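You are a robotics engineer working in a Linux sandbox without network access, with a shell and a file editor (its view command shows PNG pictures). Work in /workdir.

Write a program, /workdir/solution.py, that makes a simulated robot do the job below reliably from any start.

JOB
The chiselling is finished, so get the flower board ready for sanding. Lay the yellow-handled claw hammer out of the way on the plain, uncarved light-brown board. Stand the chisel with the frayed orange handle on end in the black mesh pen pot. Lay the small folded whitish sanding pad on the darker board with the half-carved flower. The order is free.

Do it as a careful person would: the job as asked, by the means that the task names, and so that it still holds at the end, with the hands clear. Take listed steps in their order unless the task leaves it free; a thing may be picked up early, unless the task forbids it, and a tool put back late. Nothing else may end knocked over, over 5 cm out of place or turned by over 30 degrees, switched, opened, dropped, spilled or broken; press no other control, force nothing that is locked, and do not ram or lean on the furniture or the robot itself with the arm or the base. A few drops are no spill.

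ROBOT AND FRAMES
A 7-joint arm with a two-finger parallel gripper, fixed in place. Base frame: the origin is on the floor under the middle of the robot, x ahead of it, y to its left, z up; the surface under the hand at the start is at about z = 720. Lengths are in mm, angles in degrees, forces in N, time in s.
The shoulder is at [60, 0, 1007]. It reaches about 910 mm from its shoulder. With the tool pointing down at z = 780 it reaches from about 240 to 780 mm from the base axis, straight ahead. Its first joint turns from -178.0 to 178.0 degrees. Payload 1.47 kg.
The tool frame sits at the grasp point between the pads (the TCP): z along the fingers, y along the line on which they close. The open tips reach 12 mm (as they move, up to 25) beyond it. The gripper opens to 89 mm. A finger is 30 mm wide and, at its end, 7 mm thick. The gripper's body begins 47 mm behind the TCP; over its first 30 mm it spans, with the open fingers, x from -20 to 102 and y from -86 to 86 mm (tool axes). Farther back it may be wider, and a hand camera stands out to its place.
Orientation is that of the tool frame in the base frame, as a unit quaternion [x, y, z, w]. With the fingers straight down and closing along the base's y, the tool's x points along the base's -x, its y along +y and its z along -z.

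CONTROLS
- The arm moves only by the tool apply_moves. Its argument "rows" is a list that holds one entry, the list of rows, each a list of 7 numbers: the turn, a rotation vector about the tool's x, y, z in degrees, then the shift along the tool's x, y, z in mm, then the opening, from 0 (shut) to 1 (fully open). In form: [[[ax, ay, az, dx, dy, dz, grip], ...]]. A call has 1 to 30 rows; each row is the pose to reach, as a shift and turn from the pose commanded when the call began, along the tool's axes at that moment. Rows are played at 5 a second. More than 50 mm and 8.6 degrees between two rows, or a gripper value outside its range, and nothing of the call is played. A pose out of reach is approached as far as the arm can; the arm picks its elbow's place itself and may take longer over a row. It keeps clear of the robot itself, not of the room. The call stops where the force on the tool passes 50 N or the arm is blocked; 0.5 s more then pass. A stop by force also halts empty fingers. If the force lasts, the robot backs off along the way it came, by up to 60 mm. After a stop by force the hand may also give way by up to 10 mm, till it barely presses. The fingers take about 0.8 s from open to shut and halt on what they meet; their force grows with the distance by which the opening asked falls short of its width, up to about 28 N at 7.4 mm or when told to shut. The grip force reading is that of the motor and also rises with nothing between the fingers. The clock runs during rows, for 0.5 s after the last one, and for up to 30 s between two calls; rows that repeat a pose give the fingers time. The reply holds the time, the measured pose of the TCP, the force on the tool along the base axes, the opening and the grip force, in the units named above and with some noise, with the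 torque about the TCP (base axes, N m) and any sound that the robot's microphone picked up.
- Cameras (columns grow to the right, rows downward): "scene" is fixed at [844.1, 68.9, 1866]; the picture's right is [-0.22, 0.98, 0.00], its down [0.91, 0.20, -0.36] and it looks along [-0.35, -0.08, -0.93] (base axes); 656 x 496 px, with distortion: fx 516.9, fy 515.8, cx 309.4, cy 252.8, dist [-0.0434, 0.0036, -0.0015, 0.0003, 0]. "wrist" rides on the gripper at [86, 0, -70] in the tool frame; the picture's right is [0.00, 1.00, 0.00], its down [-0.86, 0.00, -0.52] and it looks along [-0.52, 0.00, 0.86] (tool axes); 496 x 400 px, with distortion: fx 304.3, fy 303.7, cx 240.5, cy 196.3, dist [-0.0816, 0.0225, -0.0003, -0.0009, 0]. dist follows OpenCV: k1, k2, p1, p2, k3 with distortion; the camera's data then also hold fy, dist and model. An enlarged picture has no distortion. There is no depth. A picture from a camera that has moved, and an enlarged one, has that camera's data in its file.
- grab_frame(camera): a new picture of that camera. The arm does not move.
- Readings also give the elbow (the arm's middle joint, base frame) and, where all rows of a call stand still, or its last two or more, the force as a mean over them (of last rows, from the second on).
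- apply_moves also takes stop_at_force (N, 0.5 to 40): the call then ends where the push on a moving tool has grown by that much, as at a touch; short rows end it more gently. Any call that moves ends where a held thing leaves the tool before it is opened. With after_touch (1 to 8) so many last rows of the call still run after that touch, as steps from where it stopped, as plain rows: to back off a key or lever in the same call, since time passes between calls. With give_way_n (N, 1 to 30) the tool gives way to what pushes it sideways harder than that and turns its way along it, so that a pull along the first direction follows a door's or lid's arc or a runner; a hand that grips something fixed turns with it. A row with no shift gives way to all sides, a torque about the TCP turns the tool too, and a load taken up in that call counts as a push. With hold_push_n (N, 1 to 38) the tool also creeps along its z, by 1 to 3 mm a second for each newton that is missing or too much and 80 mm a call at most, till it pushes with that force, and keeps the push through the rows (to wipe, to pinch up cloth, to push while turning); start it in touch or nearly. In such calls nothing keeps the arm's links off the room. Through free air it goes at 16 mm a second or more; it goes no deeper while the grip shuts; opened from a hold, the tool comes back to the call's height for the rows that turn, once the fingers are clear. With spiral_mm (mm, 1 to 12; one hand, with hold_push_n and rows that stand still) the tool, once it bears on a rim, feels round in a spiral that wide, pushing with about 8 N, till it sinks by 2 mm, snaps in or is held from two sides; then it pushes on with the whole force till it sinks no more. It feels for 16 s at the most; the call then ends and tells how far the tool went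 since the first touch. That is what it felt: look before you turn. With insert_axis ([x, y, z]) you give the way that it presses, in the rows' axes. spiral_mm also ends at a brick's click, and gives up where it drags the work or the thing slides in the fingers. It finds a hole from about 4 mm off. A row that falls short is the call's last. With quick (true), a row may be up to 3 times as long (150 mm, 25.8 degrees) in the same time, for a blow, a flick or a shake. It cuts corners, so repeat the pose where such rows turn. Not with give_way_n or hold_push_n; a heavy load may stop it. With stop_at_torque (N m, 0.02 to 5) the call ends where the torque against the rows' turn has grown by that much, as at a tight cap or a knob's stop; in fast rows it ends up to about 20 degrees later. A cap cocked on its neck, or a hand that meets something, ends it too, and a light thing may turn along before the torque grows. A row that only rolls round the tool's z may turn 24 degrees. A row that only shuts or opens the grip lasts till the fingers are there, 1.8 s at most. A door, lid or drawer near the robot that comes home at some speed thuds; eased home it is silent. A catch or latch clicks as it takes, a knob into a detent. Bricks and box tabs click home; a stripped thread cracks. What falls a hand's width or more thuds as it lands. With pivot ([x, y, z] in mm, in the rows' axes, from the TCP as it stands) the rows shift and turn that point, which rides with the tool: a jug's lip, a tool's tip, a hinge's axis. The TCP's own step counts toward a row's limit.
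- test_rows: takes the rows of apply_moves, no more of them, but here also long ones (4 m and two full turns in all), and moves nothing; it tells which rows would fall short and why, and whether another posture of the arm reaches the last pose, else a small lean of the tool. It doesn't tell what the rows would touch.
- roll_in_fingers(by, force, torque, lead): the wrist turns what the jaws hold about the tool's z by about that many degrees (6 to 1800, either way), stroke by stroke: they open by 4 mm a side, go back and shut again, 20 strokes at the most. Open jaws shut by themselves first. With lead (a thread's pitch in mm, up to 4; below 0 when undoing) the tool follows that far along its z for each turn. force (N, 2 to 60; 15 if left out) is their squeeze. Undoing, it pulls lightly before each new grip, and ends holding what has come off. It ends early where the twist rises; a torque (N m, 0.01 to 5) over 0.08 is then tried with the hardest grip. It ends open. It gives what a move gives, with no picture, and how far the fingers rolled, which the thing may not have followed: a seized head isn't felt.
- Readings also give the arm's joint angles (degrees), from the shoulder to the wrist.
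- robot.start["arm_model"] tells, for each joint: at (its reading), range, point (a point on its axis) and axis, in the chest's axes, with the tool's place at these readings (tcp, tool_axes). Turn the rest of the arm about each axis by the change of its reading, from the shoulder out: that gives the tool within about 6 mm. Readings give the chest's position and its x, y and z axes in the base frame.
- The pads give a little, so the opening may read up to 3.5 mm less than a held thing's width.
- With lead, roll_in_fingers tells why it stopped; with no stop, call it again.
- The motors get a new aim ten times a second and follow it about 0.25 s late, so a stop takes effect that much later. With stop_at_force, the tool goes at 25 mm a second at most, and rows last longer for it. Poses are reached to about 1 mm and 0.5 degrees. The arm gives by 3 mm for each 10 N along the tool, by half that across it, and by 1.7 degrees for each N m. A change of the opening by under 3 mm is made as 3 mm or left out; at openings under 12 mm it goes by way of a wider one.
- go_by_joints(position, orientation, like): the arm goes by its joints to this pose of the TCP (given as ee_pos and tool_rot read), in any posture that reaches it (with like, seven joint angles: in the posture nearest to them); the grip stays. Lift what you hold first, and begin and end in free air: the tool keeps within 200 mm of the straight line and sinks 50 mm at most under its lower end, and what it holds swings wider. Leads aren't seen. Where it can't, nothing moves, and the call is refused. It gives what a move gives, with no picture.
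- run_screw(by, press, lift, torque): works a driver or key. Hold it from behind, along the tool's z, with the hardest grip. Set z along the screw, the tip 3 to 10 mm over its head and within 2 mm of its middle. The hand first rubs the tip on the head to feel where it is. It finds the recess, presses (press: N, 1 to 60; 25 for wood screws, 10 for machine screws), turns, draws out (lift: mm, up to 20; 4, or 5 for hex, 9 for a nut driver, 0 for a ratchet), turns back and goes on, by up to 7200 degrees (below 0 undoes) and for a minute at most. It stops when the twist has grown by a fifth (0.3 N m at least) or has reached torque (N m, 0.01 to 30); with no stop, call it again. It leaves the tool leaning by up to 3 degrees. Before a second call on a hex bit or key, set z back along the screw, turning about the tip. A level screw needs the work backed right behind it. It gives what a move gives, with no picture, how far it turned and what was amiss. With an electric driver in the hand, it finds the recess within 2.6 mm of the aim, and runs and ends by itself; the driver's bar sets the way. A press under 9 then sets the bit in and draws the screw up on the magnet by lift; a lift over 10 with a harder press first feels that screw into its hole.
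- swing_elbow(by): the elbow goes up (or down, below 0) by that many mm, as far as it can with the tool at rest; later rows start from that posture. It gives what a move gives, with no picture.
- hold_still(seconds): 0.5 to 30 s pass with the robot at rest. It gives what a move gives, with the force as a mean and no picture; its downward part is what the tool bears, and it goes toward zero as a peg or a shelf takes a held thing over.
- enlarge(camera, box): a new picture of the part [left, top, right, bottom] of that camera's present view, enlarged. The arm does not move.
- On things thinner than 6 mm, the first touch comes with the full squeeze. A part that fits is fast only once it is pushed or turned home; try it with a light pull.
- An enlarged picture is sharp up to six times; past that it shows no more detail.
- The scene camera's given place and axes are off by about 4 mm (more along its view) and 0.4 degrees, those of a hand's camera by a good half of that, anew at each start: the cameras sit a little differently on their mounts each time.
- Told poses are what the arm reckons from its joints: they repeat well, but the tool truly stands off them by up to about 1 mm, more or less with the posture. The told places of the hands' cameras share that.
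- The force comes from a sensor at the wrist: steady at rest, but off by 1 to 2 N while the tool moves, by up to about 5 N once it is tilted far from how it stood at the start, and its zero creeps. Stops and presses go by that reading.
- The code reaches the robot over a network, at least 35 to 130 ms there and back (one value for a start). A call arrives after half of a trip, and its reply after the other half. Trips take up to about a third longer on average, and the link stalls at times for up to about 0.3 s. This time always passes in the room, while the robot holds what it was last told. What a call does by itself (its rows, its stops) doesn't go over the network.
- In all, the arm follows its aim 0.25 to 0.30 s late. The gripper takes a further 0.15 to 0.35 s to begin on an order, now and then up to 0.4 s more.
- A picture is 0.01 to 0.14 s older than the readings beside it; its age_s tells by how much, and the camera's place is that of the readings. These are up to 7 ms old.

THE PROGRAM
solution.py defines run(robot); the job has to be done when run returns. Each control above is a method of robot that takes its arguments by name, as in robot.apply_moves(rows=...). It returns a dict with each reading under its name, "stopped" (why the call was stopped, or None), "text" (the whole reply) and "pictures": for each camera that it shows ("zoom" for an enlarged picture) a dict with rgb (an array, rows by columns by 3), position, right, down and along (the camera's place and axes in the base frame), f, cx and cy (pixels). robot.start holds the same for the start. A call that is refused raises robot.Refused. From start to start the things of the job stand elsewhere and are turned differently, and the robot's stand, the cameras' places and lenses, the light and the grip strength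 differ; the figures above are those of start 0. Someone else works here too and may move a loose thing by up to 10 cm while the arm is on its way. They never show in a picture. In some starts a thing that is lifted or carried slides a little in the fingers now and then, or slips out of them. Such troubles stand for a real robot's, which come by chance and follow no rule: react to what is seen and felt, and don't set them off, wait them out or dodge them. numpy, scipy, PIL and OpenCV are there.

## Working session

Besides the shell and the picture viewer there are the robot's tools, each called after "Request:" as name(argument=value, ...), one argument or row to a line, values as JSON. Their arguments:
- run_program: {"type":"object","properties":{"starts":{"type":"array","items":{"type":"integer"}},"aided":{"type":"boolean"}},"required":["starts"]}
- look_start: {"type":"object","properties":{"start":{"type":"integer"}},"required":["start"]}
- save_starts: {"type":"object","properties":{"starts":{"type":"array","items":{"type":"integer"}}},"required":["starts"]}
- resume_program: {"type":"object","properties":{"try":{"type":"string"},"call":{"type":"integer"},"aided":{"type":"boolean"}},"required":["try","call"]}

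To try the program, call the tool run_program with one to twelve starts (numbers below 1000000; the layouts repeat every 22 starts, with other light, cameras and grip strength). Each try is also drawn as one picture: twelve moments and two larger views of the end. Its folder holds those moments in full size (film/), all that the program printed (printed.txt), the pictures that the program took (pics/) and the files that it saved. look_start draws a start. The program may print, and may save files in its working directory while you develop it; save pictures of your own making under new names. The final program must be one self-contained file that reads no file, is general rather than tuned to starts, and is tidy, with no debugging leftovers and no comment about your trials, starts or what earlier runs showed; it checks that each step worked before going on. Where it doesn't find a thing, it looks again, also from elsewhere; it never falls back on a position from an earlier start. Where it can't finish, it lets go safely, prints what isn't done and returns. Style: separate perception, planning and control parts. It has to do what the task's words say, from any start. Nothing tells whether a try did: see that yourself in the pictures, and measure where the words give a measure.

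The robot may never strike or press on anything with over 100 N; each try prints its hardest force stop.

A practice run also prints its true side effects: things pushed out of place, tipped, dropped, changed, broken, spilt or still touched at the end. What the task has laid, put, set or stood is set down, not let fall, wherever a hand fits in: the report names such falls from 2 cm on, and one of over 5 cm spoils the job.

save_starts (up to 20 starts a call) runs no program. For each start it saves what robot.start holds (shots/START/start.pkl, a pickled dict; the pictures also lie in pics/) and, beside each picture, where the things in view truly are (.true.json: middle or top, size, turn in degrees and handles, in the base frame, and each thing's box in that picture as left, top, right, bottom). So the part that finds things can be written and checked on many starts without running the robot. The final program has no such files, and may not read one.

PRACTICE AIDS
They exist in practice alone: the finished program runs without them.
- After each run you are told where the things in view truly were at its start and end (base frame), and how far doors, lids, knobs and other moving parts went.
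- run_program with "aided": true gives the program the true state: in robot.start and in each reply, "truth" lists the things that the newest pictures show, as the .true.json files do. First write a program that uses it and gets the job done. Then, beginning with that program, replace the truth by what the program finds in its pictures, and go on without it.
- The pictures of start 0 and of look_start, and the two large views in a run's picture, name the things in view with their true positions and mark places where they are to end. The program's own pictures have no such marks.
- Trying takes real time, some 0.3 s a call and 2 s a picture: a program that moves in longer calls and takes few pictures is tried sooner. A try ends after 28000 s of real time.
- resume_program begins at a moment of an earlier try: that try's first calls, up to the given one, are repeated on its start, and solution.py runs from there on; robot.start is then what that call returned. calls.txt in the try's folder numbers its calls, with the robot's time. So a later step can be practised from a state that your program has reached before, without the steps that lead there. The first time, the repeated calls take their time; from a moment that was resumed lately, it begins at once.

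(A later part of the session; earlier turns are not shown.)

View /workdir/dev/a.png

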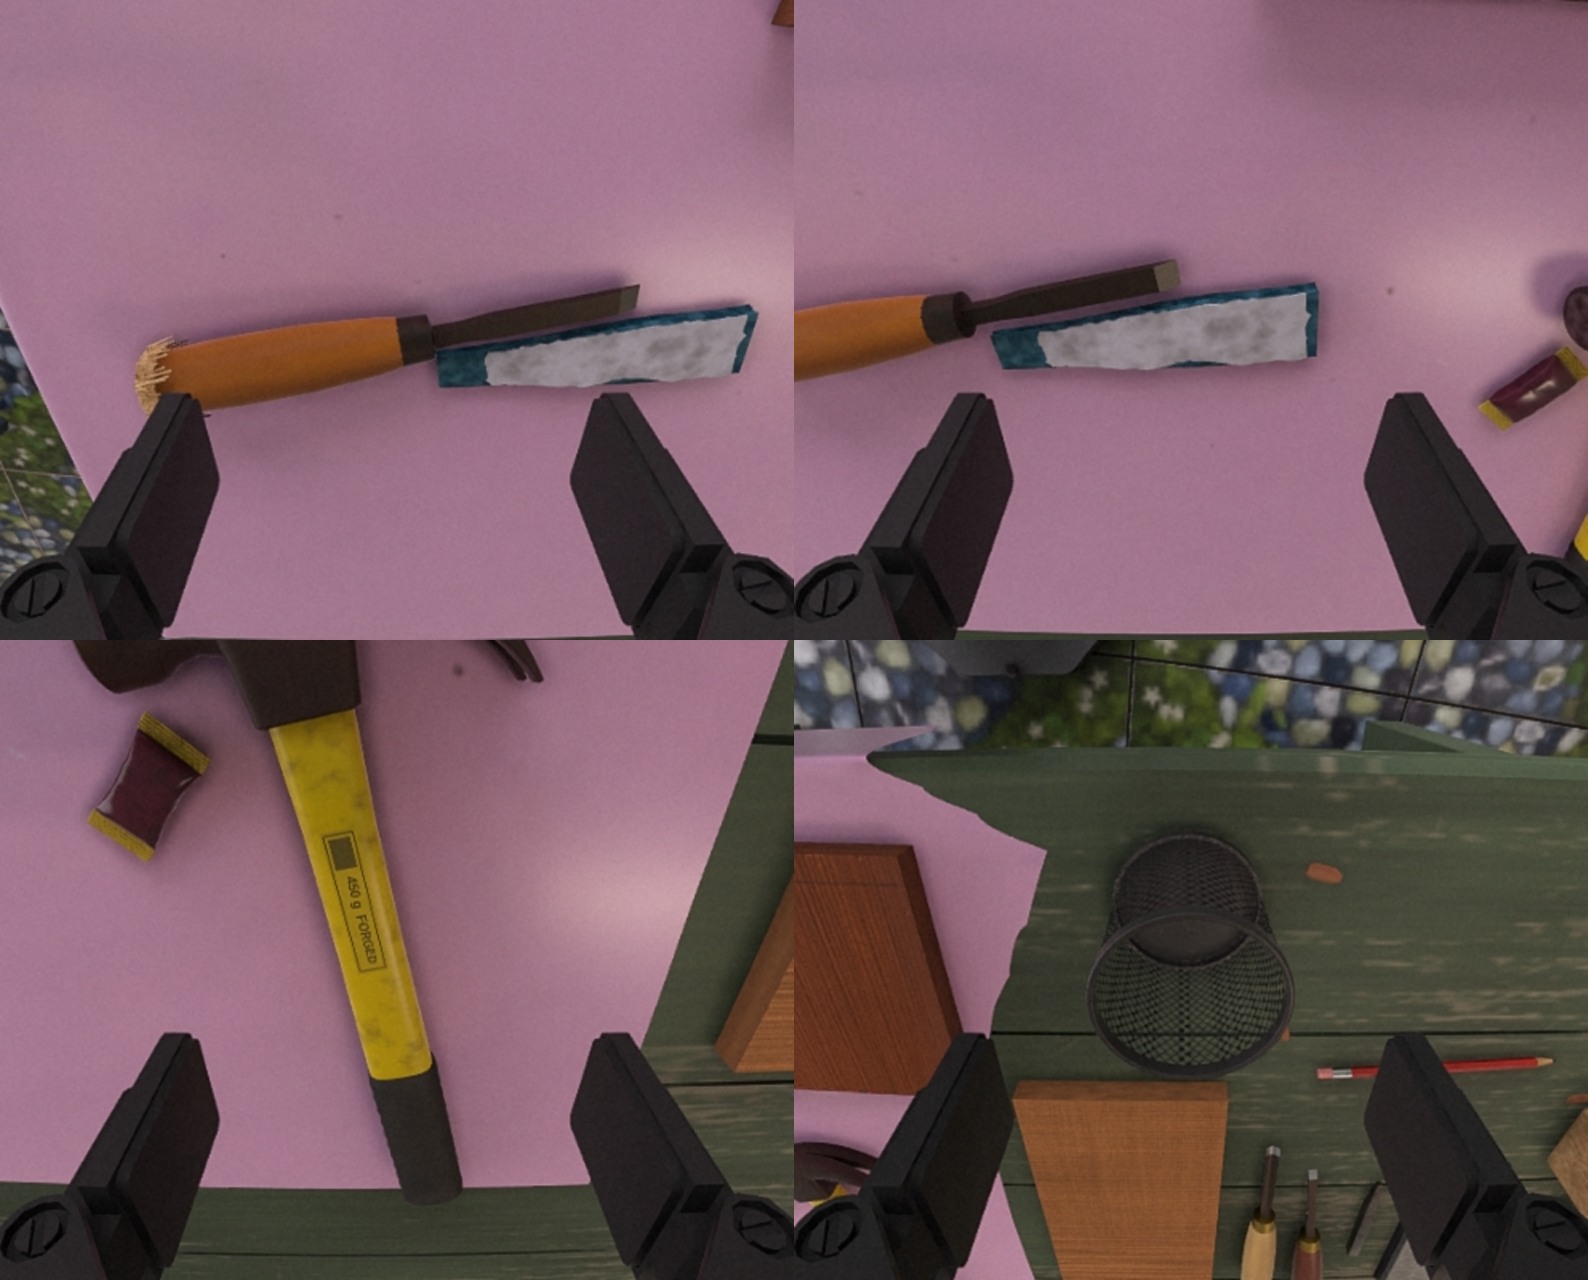

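View /workdir/dev/b.png

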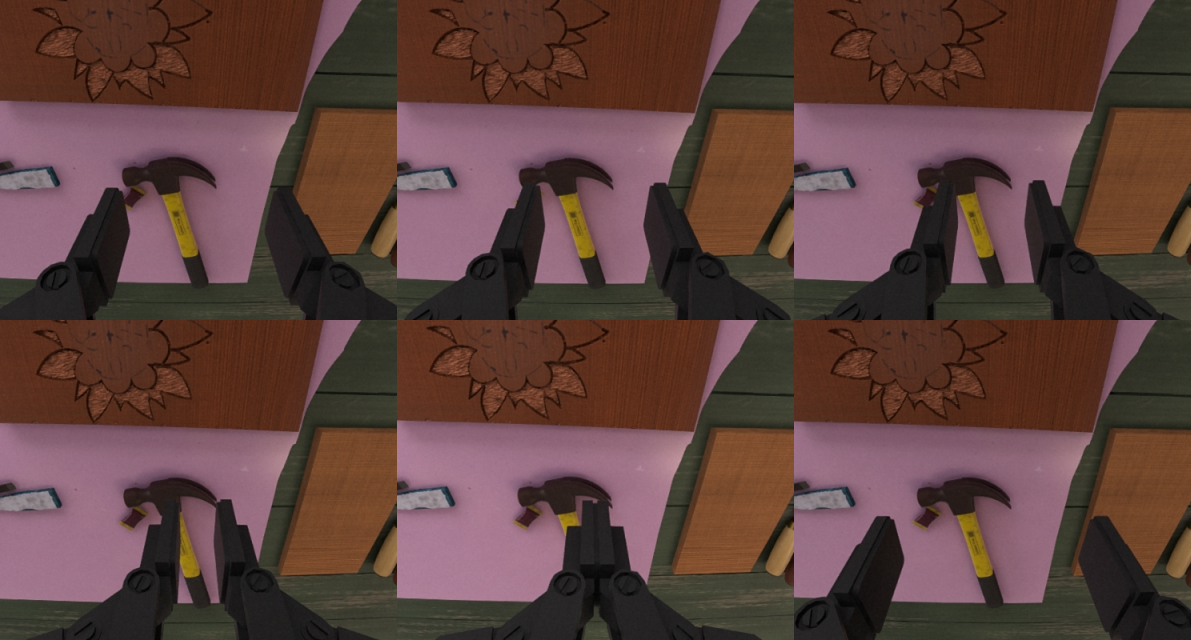

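```bash
cd /workdir; cat > dev/geo.py <<'E'
import numpy as np, cv2, json, pickle
def load(path):
    c=json.load(open(path[:-4]+'.json')); c={k:(np.array(v) if isinstance(v,list) else v) for k,v in c.items()}
    c['rgb']=cv2.imread(path)[:,:,::-1].copy(); return c
def project(c,P):
    d=np.asarray(P,float)-c['position']
    z=d@c['along']; x=d@c['right']/z; y=d@c['down']/z
    if 'dist' in c and c['dist'] is not None:
        k1,k2,p1,p2,k3=c['dist']; r2=x*x+y*y; g=1+k1*r2+k2*r2**2+k3*r2**3
        x,y=x*g+2*p1*x*y+p2*(r2+2*x*x), y*g+p1*(r2+2*y*y)+2*p2*x*y
    return np.stack([c['f']*x+c['cx'],c.get('fy',c['f'])*y+c['cy']],-1)
def back(c,uv,z):
    K=np.array([[c['f'],0,c['cx']],[0,c.get('fy',c['f']),c['cy']],[0,0,1]])
    x,y=cv2.undistortPoints(np.array([[uv]],float),K,np.array(c.get('dist',np.zeros(5)),float))[0,0]
    d=c['along']+x*c['right']+y*c['down']; return c['position']+d*(z-c['position'][2])/d[2]
def ortho(c,centre,yaw,z,L,W,res):
    u=np.array([np.cos(np.radians(yaw)),np.sin(np.radians(yaw)),0]); v=np.array([u[1],-u[0],0])
    a,b=np.meshgrid(np.arange(-L/2,L/2,res),np.arange(-W/2,W/2,res))
    P=np.array([centre[0],centre[1],z])+a[...,None]*u+b[...,None]*v
    m=project(c,P).astype(np.float32)
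    return cv2.remap(c['rgb'],m[...,0],m[...,1],cv2.INTER_CUBIC)
def grid(im,L,W,res,step=20):
    im=im[:,:,::-1].copy()
    for a in range(-int(L/2)//step*step,int(L/2)+1,step):
        x=int((a+L/2)/res); cv2.line(im,(x,0),(x,12),(255,255,255),1); cv2.putText(im,str(a),(x-12,26),0,0.4,(255,255,255),1)
        for b in range(-int(W/2)//step*step,int(W/2)+1,step): cv2.circle(im,(x,int((b+W/2)/res)),1,(0,255,0),-1)
    return im
E
python3 -c "
import sys; sys.path.insert(0,'dev')
from geo import *; from mont import *
c=load('shots/0/pics/000_scene.png')
for n,uv in dict(pole=(423,95),base=(347,133),c1=(314,63),c2=(439,80),c3=(420,185),c4=(291,160)).items(): print(n,back(c,uv,740))
c=load('shots/15/pics/000_scene.png')
for n,uv in dict(pole=(227,58),base=(155,121)).items(): print(n,back(c,uv,740))
p='runs/003_start0/pics/'
a=grid(ortho(load(p+'002_wrist.png'),(576,-375),100,734,360,100,.25),360,100,.25)
b=grid(ortho(load(p+'004_wrist.png'),(588,-269),100,727,360,100,.25),360,100,.25)
d=grid(ortho(load(p+'007_wrist.png'),(697,-9),12,738,360,180,.25),360,180,.25)
e=grid(ortho(load('shots/20/pics/000_scene.png'),(534,592),57,735,360,180,.25),360,180,.25)
cv2.imwrite('dev/a.png',np.vstack([a,b,d,e]))
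"
```

```text
pole [-92.7033791  169.07196556 740.        ]
base [ 70.68523422  -5.74665011 740.        ]
c1 [-133.49266206 -138.02368747  740.        ]
c2 [-152.23049138  204.65204066  740.        ]
c3 [180.11516919 199.58435112 740.        ]
c4 [ 180.77737185 -127.71863399  740.        ]
pole [-103.42543103  162.23316427  740.        ]
base [ 59.76303248  -2.21706816 740.        ]
```

View /workdir/dev/a.png

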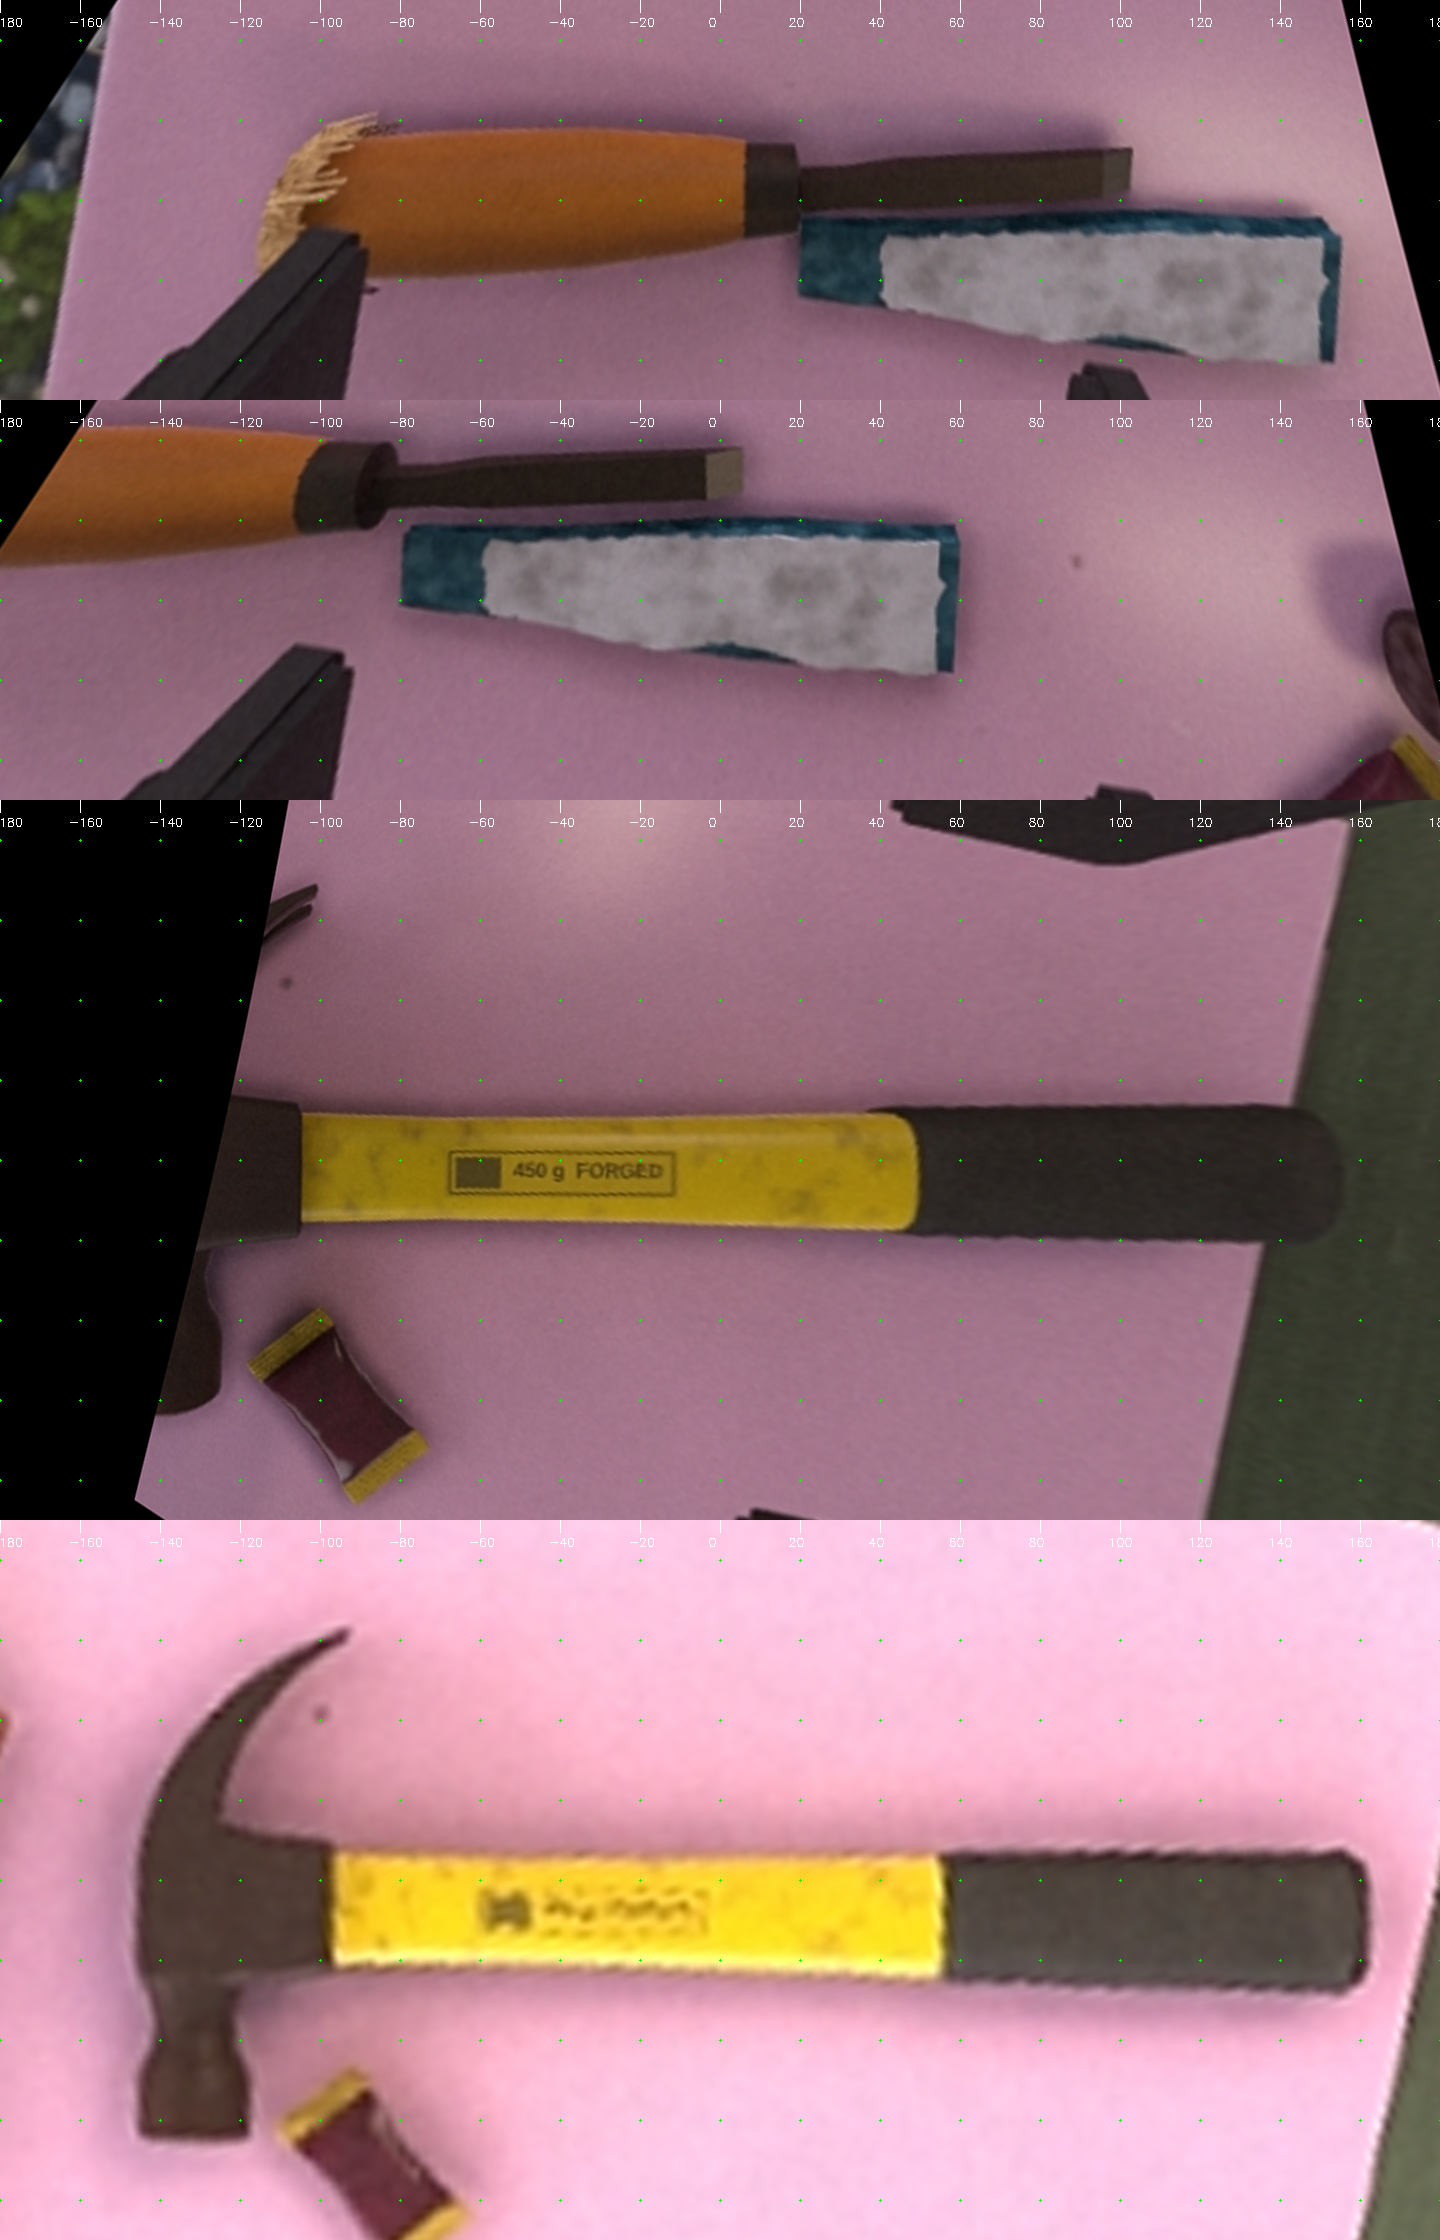

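```bash
cd /workdir; cat > dev/kin.py <<'E'
import numpy as np, pickle, json
from scipy.spatial.transform import Rotation as R
def rot(axis,a):
    x,y,z=axis; K=np.array([[0,-z,y],[z,0,-x],[-y,x,0]]); return np.eye(3)+np.sin(a)*K+(1-np.cos(a))*K@K
class Arm:
    def __init__(s,st):
        m=st['arm_model']; C=np.array(st['chest axes']).T; o=np.array(st['chest position'])
        s.at=np.array(m['at']); s.rng=np.array(m['range']); s.pt=np.array(m['point'])@C.T+o
        ax=np.array(m['axis'])@C.T; s.ax=ax/np.linalg.norm(ax,axis=1)[:,None]
        s.tcp=C@np.array(m['tcp'])+o; s.R=R.from_matrix(C@np.array(m['tool_axes']).T).as_matrix()
    def fk(s,q):
        M=np.eye(3); t=np.zeros(3); P=[];A=[]
        for p,a,d in zip(s.pt,s.ax,np.radians(q-s.at)):
            P.append(M@p+t); A.append(M@a); r=rot(a,d); t=t+M@(p-r@p); M=M@r
        return M@s.tcp+t,M@s.R,np.array(P),np.array(A)
    def ik(s,p,M,q,n=60):
        q=np.array(q,float)
        for i in range(n):
            t,m,P,A=s.fk(q)
            e=np.r_[(p-t)/300,R.from_matrix(M@m.T).as_rotvec()]
            J=np.c_[np.cross(A,t-P)/300,A].T
            Ji=J.T@np.linalg.inv(J@J.T+0.002*np.eye(6))
            g=np.zeros(7); g[2]=-0.2*np.radians(q[2])
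            dq=Ji@e+(np.eye(7)-Ji@J)@g*(i<n-15)
            dq*=min(1,0.4/np.abs(dq).max())
            q=np.clip(q+np.degrees(dq),s.rng[:,0]+3,s.rng[:,1]-3)
        return q,np.linalg.norm(e[:3])*300,np.degrees(np.linalg.norm(e[3:]))
def down(yaw,tilt=0,roll=0):
    c,s=np.cos(np.radians(yaw)),np.sin(np.radians(yaw))
    M=np.array([[c,s,0],[s,-c,0],[0,0,-1.]]).T
    return M@R.from_euler('XY',[roll,tilt],degrees=True).as_matrix()
E
python3 -c "
import sys; sys.path.insert(0,'dev')
from kin import *
np.set_printoptions(precision=0,suppress=True,linewidth=200)
st=pickle.load(open('shots/0/start.pkl','rb')); A=Arm(st)
print(A.fk(np.array([0,0,0,90,0,90,0.])))
for i in [0,5,1,2,3,9]:
    T={t['name'][:6]:t for t in json.load(open(f'shots/{i}/pics/000_scene.true.json'))['things']}
    c=T['flat c']; y=c['yaw']; a=np.array([np.cos(np.radians(y)),np.sin(np.radians(y)),0]); p=np.array(c['centre'])-40*a; p[2]=745
    az=np.degrees(np.arctan2(p[1],p[0]-60))
    for tilt,roll in [(0,0),(-10,0),(-20,0),(0,10),(0,-10),(0,20),(0,-20),(-10,20),(-10,-20),(10,0)]:
        M=down(y+180,tilt,roll)
        q,e,r=A.ik(p,M,[az,40,0,70,0,60,0]); print(i,tilt,roll,np.round(M[:,2]@a,2).item(),q,round(e),round(r))
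for r in [300,350,400,450,550]:
  for rel in [-120,-90,-60,-30,0,30,60,90,120]:
    az=70; p=np.array([60+r*np.cos(np.radians(az)),r*np.sin(np.radians(az)),880])
    q=np.array([az,0,0,100,0,80,-rel*1.]); 
    q,_,_=A.ik(p+[0,0,100],down(az+rel),q)
    for t in range(10,81,10): q,e,rr=A.ik(p+[0,0,100],down(az+rel,t),q,30)
    q1=q
    q,e,rr=A.ik(p,down(az+rel,80),q)
    print(r,rel,q1,q,round(e),round(rr),A.fk(q)[2][[3,5,6]].ravel())
"
```

```text
(array([ 531.,    0., 1131.]), array([[ 1.,  0., -0.],
       [ 0., -1., -0.],
       [-0.,  0., -1.]]), array([[  60.,    0., 1007.],
       [  60.,    0., 1007.],
       [  60.,   -0., 1300.],
       [ 112.,    0., 1300.],
       [ 455.,    0., 1377.],
       [ 455.,    0., 1377.],
       [ 531.,    0., 1280.]]), array([[ 0.,  0.,  1.],
       [-0.,  1.,  0.],
       [-0.,  0.,  1.],
       [-0.,  1.,  0.],
       [ 1.,  0.,  0.],
       [-0.,  1., -0.],
       [-0., -0., -1.]]))
0 0 0 0.0 [-38.  55.  -0.  72.   0.  54.  41.] 0 0
0 -10 0 0.17 [-40.  64.  -0.  54.   7.  70.  37.] 0 0
0 -20 0 0.34 [-45.  76.   6.  31.   6.  88.  37.] 10 1
0 0 10 -0.0 [-40.  50.  -0.  82.  12.  42.  32.] 0 0
0 0 -10 0.0 [-36.  62.  -0.  57.  -8.  68.  47.] 0 0
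0 0 20 -0.0 [-42.  48.   0.  89.  28.  34.  16.] 0 0
0 0 -20 0.0 [-32.  81.  -5.  23.  -9.  91.  47.] 2 0
0 -10 20 0.17 [-44.  53.   0.  77.  29.  50.  15.] 0 0
0 -10 -20 0.17 [-34.  72.  -5.  39.  -2.  89.  46.] 32 1
0 10 0 -0.17 [-36.  50.  -1.  83. -10.  40.  50.] 0 0
5 0 0 0.0 [-35.  49.  -0.  82.   0.  49.  44.] 0 0
5 -10 0 0.17 [-37.  55.  -0.  70.   8.  63.  38.] 0 0
5 -20 0 0.34 [-39.  65.  -0.  51.  13.  79.  36.] 0 0
5 0 10 0.0 [-36.  45.  -0.  92.  12.  37.  33.] 0 0
5 0 -10 -0.0 [-32.  55.  -0.  70.  -8.  62.  50.] 0 0
5 0 20 0.0 [-38.  43.   1.  98.  31.  29.  16.] 0 0
5 0 -20 -0.0 [-30.  65.  -0.  52. -13.  79.  53.] 0 0
5 -10 20 0.17 [-41.  47.   0.  88.  31.  45.  14.] 0 0
5 -10 -20 0.17 [-32.  84.  -3.  16.  -3. 101.  48.] 8 1
5 10 0 -0.17 [-32.  45.  -1.  92. -11.  37.  55.] 0 0
1 0 0 0.0 [17. 56. -0. 69.  0. 55. 51.] 0 0
1 -10 0 0.17 [14. 64. -0. 54.  8. 69. 46.] 0 0
1 -20 0 0.34 [10. 82.  7. 20.  7. 91. 46.] 4 1
1 0 10 -0.0 [15. 51. -0. 82. 10. 40. 43.] 0 0
1 0 -10 0.0 [18. 66. -0. 49. -6. 73. 56.] 0 0
1 0 20 -0.0 [14. 48.  0. 90. 26. 30. 28.] 0 0
1 0 -20 0.0 [21. 90. -7.  6. -4. 99. 55.] 18 1
1 -10 20 0.17 [11. 52.  0. 80. 30. 45. 23.] 0 0
1 -10 -20 0.17 [19. 72. -3. 38. -1. 90. 54.] 41 1
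1 10 0 -0.17 [ 19.  52.  -1.  79. -11.  44.  61.] 0 0
2 0 0 0.0 [15. 73.  0. 39. -0. 68. 50.] 16 0
2 -10 0 0.17 [11. 77.  5. 29.  2. 79. 47.] 44 2
2 -20 0 0.34 [ 7. 81. 14. 24.  0. 85. 46.] 60 6
2 0 10 -0.0 [13. 69. -0. 47.  8. 56. 44.] 0 0
2 0 -10 0.0 [18. 74. -4. 36. -2. 77. 52.] 46 2
2 0 20 -0.0 [12. 62.  0. 64. 21. 41. 33.] 0 0
2 0 -20 0.0 [21. 75. -9. 34. -2. 85. 53.] 78 3
2 -10 20 0.17 [ 9. 71.  0. 45. 25. 60. 31.] 0 0
2 -10 -20 0.17 [17. 78. -4. 27. -0. 92. 52.] 99 5
2 10 0 -0.17 [17. 72. -0. 42. -9. 60. 56.] 0 0
3 0 0 0.0 [22. 63. -0. 57.  0. 60. 57.] 0 0
3 -10 0 0.17 [19. 74. -0. 36.  8. 77. 52.] 0 0
3 -20 0 0.34 [14. 77.  9. 32.  6. 84. 51.] 24 1
3 0 10 -0.0 [21. 55. -0. 74.  9. 43. 50.] 0 0
3 0 -10 0.0 [24. 84. -3. 17. -2. 87. 59.] 7 1
3 0 20 -0.0 [20. 51.  0. 84. 23. 30. 37.] 0 0
3 0 -20 0.0 [29. 70. -9. 44. -1. 81. 60.] 37 2
3 -10 20 0.17 [17. 55.  0. 75. 29. 44. 30.] 0 0
3 -10 -20 0.17 [23. 74. -2. 35. -0. 91. 59.] 63 2
3 10 0 -0.17 [ 25.  57.  -1.  68. -11.  50.  66.] 0 0
9 0 0 0.0 [18. 73. -0. 38.  0. 69. 52.] 0 0
9 -10 0 0.17 [15. 74.  5. 35.  3. 77. 49.] 22 1
9 -20 0 0.34 [11. 80. 13. 25.  1. 86. 48.] 45 4
9 0 10 0.0 [17. 61. -0. 62.  9. 49. 46.] 0 0
9 0 -10 -0.0 [22. 71. -4. 42. -2. 74. 55.] 26 1
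9 0 20 0.0 [16. 56.  0. 75. 22. 36. 34.] 0 0
9 0 -20 -0.0 [25. 73. -8. 38. -2. 84. 56.] 59 2
9 -10 20 0.17 [13. 62.  0. 62. 27. 52. 29.] 0 0
9 -10 -20 0.17 [20. 76. -3. 31. -0. 92. 55.] 83 3
9 10 0 -0.17 [ 21.  63.  -0.  58. -10.  53.  60.] 0 0
300 -120 [ 99.  18.   0. 115. -36. 120. 155.] [ 98.  30.  -0. 116. -33. 109. 162.] 0 0 [  33.  190. 1235.   -4.  443.  994.   68.  395.  906.]
300 -90 [111.   3.   0. 136. -50. 107. 149.] [110.  18.  -0. 136. -49.  97. 161.] 0 0 [  12.  132. 1269.  -63.  337.  993.   24.  332.  906.]
300 -60 [119. -19.   2. 160. -67.  94. 144.] [119.   4.   0. 158. -69.  86. 163.] 0 0 [  26.   62. 1296.  -61.  220.  994.   17.  256.  906.]
300 -30 [ 124. -113.   -0.  178.  -80.   84.   83.] [ -35.  -36. -172.  132. -172.  -90.  -13.] 344 78 [-120.  118. 1213. -261.  165.  894. -169.  104.  951.]
300 0 [  71. -113.    0.  178.   -0.   32.    1.] [-148. -101.  -16.  162.  -46.  144. -172.] 273 100 [ 304.  170.  999.   56.   73. 1228.   13.  114. 1121.]
300 30 [  17. -113.   -1.  178.   79.   84.  -83.] [166. -36. 172. 142. 172. -84.   7.] 349 68 [ 266.  -60. 1213.  340. -118.  875.  238.  -89.  937.]
300 60 [  21.  -19.   -2.  160.   67.   94. -144.] [  21.    4.   -0.  158.   69.   86. -163.] 0 0 [ 126.   26. 1296.  294.   91.  994.  257.  169.  906.]
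300 90 [  29.    3.   -0.  136.   50.  107. -149.] [  30.   18.    0.  136.   49.   97. -161.] 0 0 [ 182.   70. 1269.  371.  179.  994.  301.  231.  906.]
300 120 [  41.   18.   -0.  115.   36.  120. -155.] [  42.   30.    0.  116.   33.  109. -162.] 0 0 [ 203.  128. 1235.  394.  299.  994.  308.  308.  906.]
350 -120 [ 97.  25.  -0. 104. -39. 121. 151.] [ 96.  36.  -0. 105. -36. 112. 158.] 0 0 [  38.  215. 1212.    9.  487.  992.   85.  442.  906.]
350 -90 [107.   9.   0. 129. -55. 106. 146.] [106.  23.  -0. 128. -54.  97. 157.] 0 0 [  16.  157. 1256.  -48.  380.  992.   41.  379.  906.]
350 -60 [111. -12.   1. 154. -74.  89. 143.] [111.   8.   0. 152. -76.  84. 160.] 0 0 [  26.   88. 1289.  -43.  264.  993.   34.  303.  906.]
350 -30 [  94.  -43.    6.  177. -103.   58.  136.] [ 105.   -9.    0.  174. -112.   74.  165.] 0 0 [  59.    5. 1305.   16.  166.  995.   67.  234.  906.]
350 0 [  70. -113.   -0.  178.   -0.   17.    0.] [131. 115. 172. 178.  76. 116. 172.] 277 118 [-135.  211.  930.   34.   -0. 1154.  143.   57. 1154.]
350 30 [  46.  -43.   -6.  177.  103.   58. -136.] [  35.   -9.   -0.  174.  112.   74. -165.] 0 0 [  64.    3. 1305.  201.   99.  995.  205.  184.  906.]
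350 60 [  29.  -12.   -1.  154.   74.   90. -143.] [  29.    8.   -0.  152.   76.   84. -160.] 0 0 [ 143.   45. 1289.  309.  136.  993.  275.  216.  906.]
350 90 [  33.    9.   -0.  129.   55.  106. -146.] [  34.   23.    0.  128.   54.   97. -157.] 0 0 [ 195.   92. 1256.  387.  222.  992.  318.  278.  906.]
350 120 [  43.   25.    0.  104.   39.  121. -151.] [  44.   36.    0.  105.   36.  112. -158.] 0 0 [ 215.  150. 1212.  412.  341.  992.  325.  354.  906.]
400 -120 [ 95.  33.  -0.  92. -43. 123. 146.] [ 94.  43.  -0.  93. -40. 115. 153.] 0 0 [  43.  239. 1184.   22.  531.  990.  102.  489.  906.]
400 -90 [103.  16.   0. 120. -58. 105. 143.] [102.  28.  -0. 120. -57.  98. 153.] 0 0 [  20.  182. 1239.  -32.  423.  990.   58.  426.  906.]
400 -60 [105.  -5.   1. 146. -79.  86. 142.] [106.  13.   0. 145. -81.  83. 158.] 0 0 [  28.  114. 1280.  -26.  307.  992.   52.  350.  906.]
400 -30 [  91.  -28.    3.  167. -112.   58.  143.] [  97.   -2.    0.  165. -119.   71.  165.] 0 0 [  55.   42. 1302.   33.  213.  995.   84.  281.  906.]
400 0 [ 70.   6.   0. 177.   0. -82.   0.] [ 70.  43.   0. 168.   0. -92.   0.] 85 19 [ 142.  225. 1184.  104.  122.  850.  146.  237.  869.]
400 30 [  49.  -28.   -3.  167.  112.   58. -143.] [  43.   -2.   -0.  165.  119.   71. -165.] 0 0 [  91.   29. 1302.  218.  146.  995.  222.  231.  906.]
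400 60 [  35.   -5.   -1.  146.   79.   86. -142.] [  34.   13.   -0.  145.   81.   83. -158.] 0 0 [ 157.   67. 1280.  323.  181.  992.  292.  263.  906.]
400 90 [  37.   16.   -0.  120.   58.  105. -143.] [  38.   28.    0.  120.   57.   98. -153.] 0 0 [ 207.  114. 1239.  402.  265.  990.  335.  325.  906.]
400 120 [  45.   33.    0.   92.   43.  123. -146.] [  46.   43.    0.   93.   40.  115. -153.] 0 0 [ 227.  172. 1184.  431.  383.  990.  342.  401.  906.]
450 -120 [ 94.  42.  -0.  78. -47. 126. 140.] [ 93.  52.   0.  78. -43. 119. 148.] 0 0 [  48.  263. 1147.   34.  574.  986.  119.  536.  906.]
450 -90 [100.  22.  -0. 111. -61. 104. 139.] [ 99.  34.  -0. 110. -60.  98. 149.] 0 0 [  26.  206. 1219.  -17.  465.  987.   75.  473.  906.]
450 -60 [101.   2.   1. 138. -83.  83. 141.] [101.  18.   0. 137. -85.  81. 155.] 0 0 [  33.  140. 1268.   -8.  351.  991.   69.  397.  906.]
450 -30 [  88.  -17.    2.  158. -118.   57.  146.] [  92.    5.    0.  157. -124.   69.  164.] 0 0 [  57.   76. 1295.   51.  259.  995.  101.  328.  906.]
450 0 [ 70.  10.   0. 168.   0. -77.   0.] [ 70.  40.   0. 159.   0. -92.   0.] 30 7 [ 138.  215. 1197.  126.  180.  848.  165.  288.  893.]
450 30 [  52.  -17.   -2.  158.  118.   57. -146.] [  48.    5.   -0.  157.  124.   69. -164.] 0 0 [ 111.   56. 1295.  234.  192.  995.  240.  278.  906.]
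450 60 [  39.    2.   -1.  138.   83.   83. -141.] [  39.   18.   -0.  137.   85.   81. -155.] 0 0 [ 171.   90. 1268.  338.  225.  991.  309.  310.  906.]
450 90 [  40.   22.    0.  111.   61.  104. -139.] [  41.   34.    0.  110.   60.   98. -149.] 0 0 [ 218.  136. 1219.  418.  307.  987.  353.  372.  906.]
450 120 [  46.   42.    0.   78.   47.  126. -140.] [  47.   52.   -0.   78.   43.  119. -148.] 0 0 [ 238.  193. 1147.  449.  423.  986.  359.  448.  906.]
550 -120 [ 97.  76. -24.  25. -44. 132. 112.] [ 94.  89. -26.  15. -37. 131. 117.] 8 1 [ 60. 295. 965.  39. 645. 957. 149. 622. 905.]
550 -90 [ 96.  38.  -0.  88. -66. 104. 131.] [ 95.  48.  -0.  86. -65. 100. 139.] 0 0 [  38.  252. 1164.   12.  550.  979.  109.  567.  906.]
550 -60 [ 94.  17.  -0. 120. -87.  79. 136.] [ 94.  30.  -0. 118. -89.  79. 148.] 0 0 [  46.  190. 1236.   27.  436.  986.  103.  491.  906.]
550 -30 [  83.    1.    1.  139. -123.   54.  147.] [  85.   17.    0.  138. -128.   63.  160.] 0 0 [  71.  136. 1272.   88.  349.  993.  135.  422.  906.]
550 0 [ 70.  19.  -0. 149.   0. -68.   0.] [ 70.  41.  -0. 142.   0. -83.   0.] 0 0 [ 139.  218. 1194.  160.  276.  848.  198.  378.  906.]
550 30 [  57.    1.   -1.  139.  123.   54. -147.] [  55.   17.   -0.  138.  128.   63. -160.] 0 0 [ 139.  111. 1272.  263.  285.  993.  274.  372.  906.]
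550 60 [  46.   17.    0.  120.   87.   79. -136.] [  46.   30.    0.  118.   89.   79. -147.] 0 0 [ 193.  136. 1236.  366.  313.  986.  343.  404.  906.]
550 90 [  44.   38.    0.   88.   66.  104. -130.] [  45.   48.    0.   86.   65.  100. -139.] 0 0 [ 239.  179. 1164.  450.  390.  979.  387.  466.  906.]
550 120 [  43.   76.   24.   25.   44.  132. -112.] [  46.   89.   26.   15.   37.  131. -117.] 8 1 [249. 226. 965. 490. 481. 957. 391. 533. 905.]
```

```bash
cd /workdir; cat > solution.py <<'E'
import numpy as np
from scipy.spatial.transform import Rotation as R
TABLE=720.
FLIP=np.diag([1.,-1,-1])
def rot(axis,a):
    x,y,z=axis; K=np.array([[0,-z,y],[z,0,-x],[-y,x,0]]); return np.eye(3)+np.sin(a)*K+(1-np.cos(a))*K@K
def unit(y): return np.array([np.cos(np.radians(y)),np.sin(np.radians(y)),0])
def wrap(a): return (a+180)%360-180
def axes(yaw,tilt=0,roll=0): return R.from_euler('z',yaw,degrees=True).as_matrix()@FLIP@R.from_euler('XY',[roll,tilt],degrees=True).as_matrix()
def az(p): return np.degrees(np.arctan2(p[1],p[0]-60))
class Arm:
    def __init__(s,st):
        m=st['arm_model']; C=np.array(st['chest axes']).T; o=np.array(st['chest position'])
        s.at=np.array(m['at']); s.rng=np.array(m['range']); s.pt=np.array(m['point'])@C.T+o
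        ax=np.array(m['axis'])@C.T; s.ax=ax/np.linalg.norm(ax,axis=1)[:,None]
        s.tcp=C@np.array(m['tcp'])+o; s.R=R.from_matrix(C@np.array(m['tool_axes']).T).as_matrix()
    def fk(s,q):
        M=np.eye(3); t=np.zeros(3); P=[];A=[]
        for p,a,d in zip(s.pt,s.ax,np.radians(q-s.at)):
            P.append(M@p+t); A.append(M@a); r=rot(a,d); t=t+M@(p-r@p); M=M@r
        return M@s.tcp+t,M@s.R,np.array(P),np.array(A)
    def ik(s,p,M,q,n=50):
        q=np.array(q,float)
        for i in range(n):
            t,m,P,A=s.fk(q)
            e=np.r_[(p-t)/300,R.from_matrix(M@m.T).as_rotvec()]
            J=np.c_[np.cross(A,t-P)/300,A].T
            Ji=J.T@np.linalg.inv(J@J.T+0.002*np.eye(6))
            dq=Ji@e
            dq*=min(1,0.4/np.abs(dq).max())
            q=np.clip(q+np.degrees(dq),s.rng[:,0]+3,s.rng[:,1]-3)
        return q,np.linalg.norm(e[:3])*300
def run(robot):
    arm=Arm(robot.start); S={'r':robot.start,'g':1.0}; T={}
    def note(r,tag=''):
        S['r']=r
        for t in r.get('truth',[]): T[t['name'][:6]]=t
        if 'ee_pos' in r: print(tag,r['time'],r['ee_pos'],'F',r['ft_force'],'T',r['torque'],'w',r['width'],r['grip_force'],r['joint angles'],r['stopped'],[k for k in r if k not in ('time','ee_pos','ft_force','torque','width','grip_force','joint angles','stopped','text','truth','pictures','tool_rot','elbow','chest position','chest axes','arm_model',"joints allow a turn about the tool's z of")])
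        if r['stopped']: print(r['text'])
    def now():
        r=S['r']; p=np.array(r['ee_pos']); M=R.from_quat(r['tool_rot']).as_matrix()
        y,ro,ti=R.from_matrix(M@np.eye(3)).as_euler('ZXY',degrees=True) if 0 else R.from_matrix(FLIP@M).as_euler('ZXY',degrees=True)
        return p,M,np.array([az(p)+wrap(-y-az(p)),ti,ro])
    def go(p,o,w=None,step=30,tag='',**k):
        if w is not None: S['g']=min(1,w/89)
        p=np.array(p,float); o=np.array(o,float); o[0]=az(p)+wrap(o[0]-az(p))
        p0,M0,o0=now()
        n=int(max(np.linalg.norm(p-p0)/step,np.linalg.norm(o-o0)/7))+1
        W=[(p0+(p-p0)*i/n,axes(*(o0+(o-o0)*i/n))) for i in range(1,n+1)]
        while W:
            p0,M0,_=now()
            rows=[[float(v) for v in [*R.from_matrix(M0.T@M).as_rotvec(degrees=True),*(M0.T@(q-p0)),S['g']]] for q,M in W[:24]]; W=W[24:]
            note(robot.apply_moves(rows=[rows],**k),tag)
            if S['r']['stopped']: return True
    def grip(w,tag='grip'):
        S['g']=min(1,w/89); note(robot.apply_moves(rows=[[[0,0,0,0,0,0,S['g']]]]),tag)
    def pic(c='wrist'):
        r=robot.grab_frame(camera=c)
        for t in r.get('truth',[]): T[t['name'][:6]]=t
        print('   ',{k:(T[k]['centre'],T[k].get('yaw'),T[k].get('tilt'),T[k].get('foot_top_z',T[k].get('corners'))) for k in ['claw h','flat c','folded','pen po']})
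    def still(): note(robot.hold_still(seconds=0.6),'still')
    note(robot.start)
    # chisel
    c=T['flat c']; y=c['yaw']; a=unit(y); g=np.array(c['centre'])-35*a
    r=np.hypot(g[0]-60,g[1]); roll=0 if r<695 else 10 if r<725 else 20
    o=[y+180,0,roll]; M=axes(*o); g[2]=748; 
    h=g-[0,0,0]-M[:,2]*0+[0,0,150]; h[:2]-=unit(az(g))[:2]*40
    q,e=arm.ik(h,M,[az(g),40,0,70,0,60,-wrap(o[0]-az(g))])
    note(robot.go_by_joints(position=h.tolist(),orientation=R.from_matrix(M).as_quat().tolist(),like=q.tolist()),'gbj')
    still(); pic()
    go(g+[0,0,40],o,52); pic()
    go(g+[0,0,8],o); go(g-[0,0,15],o,step=1.5,stop_at_force=3,tag='touch')
    p=now()[0]; go(p+[0,0,5],o); grip(0); gp=now()[0]; pic()
    tip=M.T@(np.array(c['centre'])+105*a-[0,0,5.7]-gp); ax=M.T@(a-[0,0,.054])
    go(gp+[0,0,60],o,step=15); still(); pic()
    pot=np.array(T['pen po']['centre']); 
    m=np.array([60,0,0])+480*unit(az(pot)-40); m[2]=850
    go(m,[az(m)+90,0,0]); pic()
    m[2]=990; go(m,[az(m)+90,87,0]); pic(); pic('scene'); still()
    pot=np.array(T['pen po']['centre']); lean=12
    o=[az(pot)+90,87-lean,0]; M=axes(*o); d=unit(o[0])
    t=pot+d*-5; t[2]=840
    go(t-M@tip-150*d,o); pic()
    go(t-M@tip,o); pic(); pic('scene')
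    t2=pot+d*0; t2[2]=738; go(t2-M@tip,o,step=10,stop_at_force=5); still()
    t2[2]=710; go(t2-M@tip,o,step=1.5,stop_at_force=3,tag='touch'); still(); pic(); pic('scene')
    p=now()[0]; go(p+[0,0,1],o)
    grip(40); pic(); grip(70); pic()
    go(now()[0]-M[:,2]*90,o,step=15); pic(); 
    p=now()[0]; go([*m[:2],990],[az(m)+90,0,0]); pic('scene')
    # hammer
    c=T['claw h']; y=c['yaw']-90; a=unit(y); g=np.array(c['centre'])-85*a+7*unit(y+90)*-1
    g[2]=748; o=[y,10,0]; M=axes(*o)
    go(g+[0,0,100],o,52); pic(); still()
    go(g+[0,0,8],o); go(g-[0,0,15],o,step=1.5,stop_at_force=3,tag='touch')
    p=now()[0]; go(p+[0,0,5],o); grip(0); gp=now()[0]; pic()
    go(gp+[0,0,60],o,step=10); still(); pic()
    b=T['practi']; y2=b['yaw']; y2=y+(y2-y+90)%180-90; t=np.array(b['centre'])-unit(y2)*65; t[2]=gp[2]+60; o=[y2,10,0]
    go(t,o,step=20); still(); pic()
    go(t-[0,0,35],o,step=10); go(t-[0,0,60],o,step=1.5,stop_at_force=5,tag='touch'); still()
    grip(55); go(t+[0,0,40],o); pic()
    # pad
    c=T['folded']; C=np.array(c['corners']); g=C.mean(0); a=(C[1]+C[2]-C[0]-C[3])
    if np.linalg.norm(a)<150: a=C[0]+C[1]-C[2]-C[3]
    y=np.degrees(np.arctan2(a[1],a[0])); y=az(g)+(y-az(g)+90)%180-90; o=[y,0,0]; g[2]=745
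    go(g+[0,0,100],o,50); pic()
    go(g+[0,0,8],o); go(g-[0,0,15],o,step=1.5,stop_at_force=3,tag='touch'); still()
    p=now()[0]; go(p+[0,0,4],o); still()
    for w in [32,28,25,22,19]: grip(w); still()
    gp=now()[0]; pic()
    go(gp+[0,0,60],o,step=10); still(); pic(); pic('scene')
    t=np.array(T['half-c']['centre']); t[2]=gp[2]+60
    go(t,o,step=20); pic()
    go(t-[0,0,35],o,step=10); go(t-[0,0,60],o,step=1.5,stop_at_force=3,tag='touch'); still()
    go(now()[0]+[0,0,2],o); grip(50); go(t+[0,0,100],o); pic(); pic('scene')
E
```

```text
(no output)
```

Request:
run_program(
  starts=[0],
  aided=true,
)

```text
start 0: the program ran to its end; ended at 116 s after 92 calls; force stops 1, the hardest at 109 N; side effects: none; picture: runs/004_start0/film.png
truly, at the start (base frame, mm): claw hammer middle [697.0, -9.0, 734.0], turned 102.0 degrees; practice blank middle [611.0, 235.0, 729.0], turned -180.0 degrees; flat chisel with the frayed handle middle [576.0, -375.0, 734.0], turned 100.0 degrees; pen pot middle [327.0, 280.0, 769.0], turned 133.0 degrees; folded sanding pad middle [588.0, -269.0, 724.0]; half-carved flower board middle [375.0, -57.0, 729.0], turned -91.0 degrees; pink table cover middle [492.0, -275.0, 699.0], its own corners [[868.0, -553.0, 595.0], [868.0, 120.0, 720.0], [247.0, 108.0, 595.0], [215.0, -582.0, 559.0]], 76% lying open
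truly, at the end (base frame, mm): claw hammer middle [630.0, 240.0, 751.0], turned 90.0 degrees; practice blank middle [611.0, 235.0, 729.0], turned -180.0 degrees; flat chisel with the frayed handle middle [582.0, -375.0, 734.0], turned 98.0 degrees; pen pot middle [327.0, 280.0, 769.0], turned 133.0 degrees; folded sanding pad middle [588.0, -269.0, 724.0]; half-carved flower board middle [380.0, -60.0, 729.0], turned -91.0 degrees; wrapped sweet middle [621.0, -98.0, 726.0], turned 140.0 degrees; pink table cover middle [492.0, -275.0, 699.0], its own corners [[868.0, -553.0, 595.0], [868.0, 120.0, 720.0], [247.0, 108.0, 595.0], [213.0, -586.0, 560.0]], 76% lying open; wood chip middle [420.0, 345.0, 721.0], turned -161.0 degrees
0.0, -351.0, 723.0], [607.0, -349.0, 723.0], [598.0, -211.0, 721.0]]), 'pen po': ([327.0, 280.0, 769.0], 133.0, 0, [720.0, 818.0])}
 108.2 [375.1, -57.2, 779.0] F [-0.5, 0.4, -0.4] T [-0.06, -0.08, 0.0] w 18.5 0.2 [-23.5, -4.7, 13.6, 159.6, 3.7, 24.8, 69.9] None []
touch 111.2 [374.6, -56.8, 764.0] F [-0.5, 0.0, -0.8] T [0.0, -0.1, 0.01] w 18.5 0.1 [-23.8, -1.1, 13.7, 159.6, 0.8, 21.8, 72.3] stopped in row 13: the force on the tool passed its limit at 109 N (the readings are from after the stop); the commanded pose is now the measured one ['stops so far', 'stopped in row 13']
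time: 111.2
ee_pos: [374.6, -56.8, 764.0]
tool_rot: [0.748, -0.663, -0.002, 0.001]
ft_force: [-0.5, 0.0, -0.8]
torque: [0.0, -0.1, 0.01]
width: 18.5
grip_force: 0.1
joint angles: [-23.8, -1.1, 13.7, 159.6, 0.8, 21.8, 72.3]
elbow: [106.1, -7.2, 1301.3]
joints allow a turn about the tool's z of: [100.0, -240.0]
chest position: [-0.1, 0.1, 1006.9]
chest axes: [[1.0, 0.0, 0.0001], [0.0, 1.0, -0.0001], [-0.0001, 0.0001, 1.0]]
stops so far: 1, the hardest at 109 N
stopped in row 13: the force on the tool passed its limit at 109 N (the readings are from after the stop); the commanded pose is now the measured one
still 112.4 [375.9, -57.6, 763.5] F [-0.3, -0.3, -0.3] T [0.01, -0.05, -0.01] w 18.5 0.0 [-23.9, -0.8, 13.6, 159.2, 1.0, 22.0, 72.0] None ['mean force', 'stops so far']
 113.2 [375.5, -57.3, 765.7] F [-0.1, -0.5, -0.5] T [0.08, -0.02, -0.01] w 18.5 0.0 [-23.7, -1.6, 13.7, 159.8, 0.8, 21.5, 71.9] None ['stops so far']
grip 114.6 [375.5, -57.4, 765.7] F [-0.2, -0.4, -0.4] T [0.07, -0.02, 0.0] w 49.6 0.0 [-23.8, -1.6, 13.7, 159.8, 0.8, 21.5, 71.9] None ['mean force', 'stops so far']
 116.2 [375.4, -56.7, 914.0] F [-0.4, -0.2, -0.5] T [0.03, -0.07, -0.01] w 49.6 0.1 [-21.7, -26.4, 11.0, 150.8, 6.1, 55.2, 67.9] None ['stops so far']
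    {'claw h': ([630.0, 240.0, 751.0], 90.0, 1, [736.0, 767.0]), 'flat c': ([582.0, -375.0, 734.0], 98.0, 32, [703.0, 766.0]), 'folded': ([588.0, -269.0, 724.0], None, None, [[565.0, -215.0, 721.0], [590.0, -351.0, 723.0], [607.0, -349.0, 723.0], [598.0, -211.0, 721.0]]), 'pen po': ([327.0, 280.0, 769.0], 133.0, 0, [720.0, 818.0])}
    {'claw h': ([630.0, 240.0, 751.0], 90.0, 1, [736.0, 767.0]), 'flat c': ([582.0, -375.0, 734.0], 98.0, 32, [703.0, 766.0]), 'folded': ([588.0, -269.0, 724.0], None, None, [[565.0, -215.0, 721.0], [590.0, -351.0, 723.0], [607.0, -349.0, 723.0], [598.0, -211.0, 721.0]]), 'pen po': ([327.0, 280.0, 769.0], 133.0, 0, [720.0, 818.0])}
```

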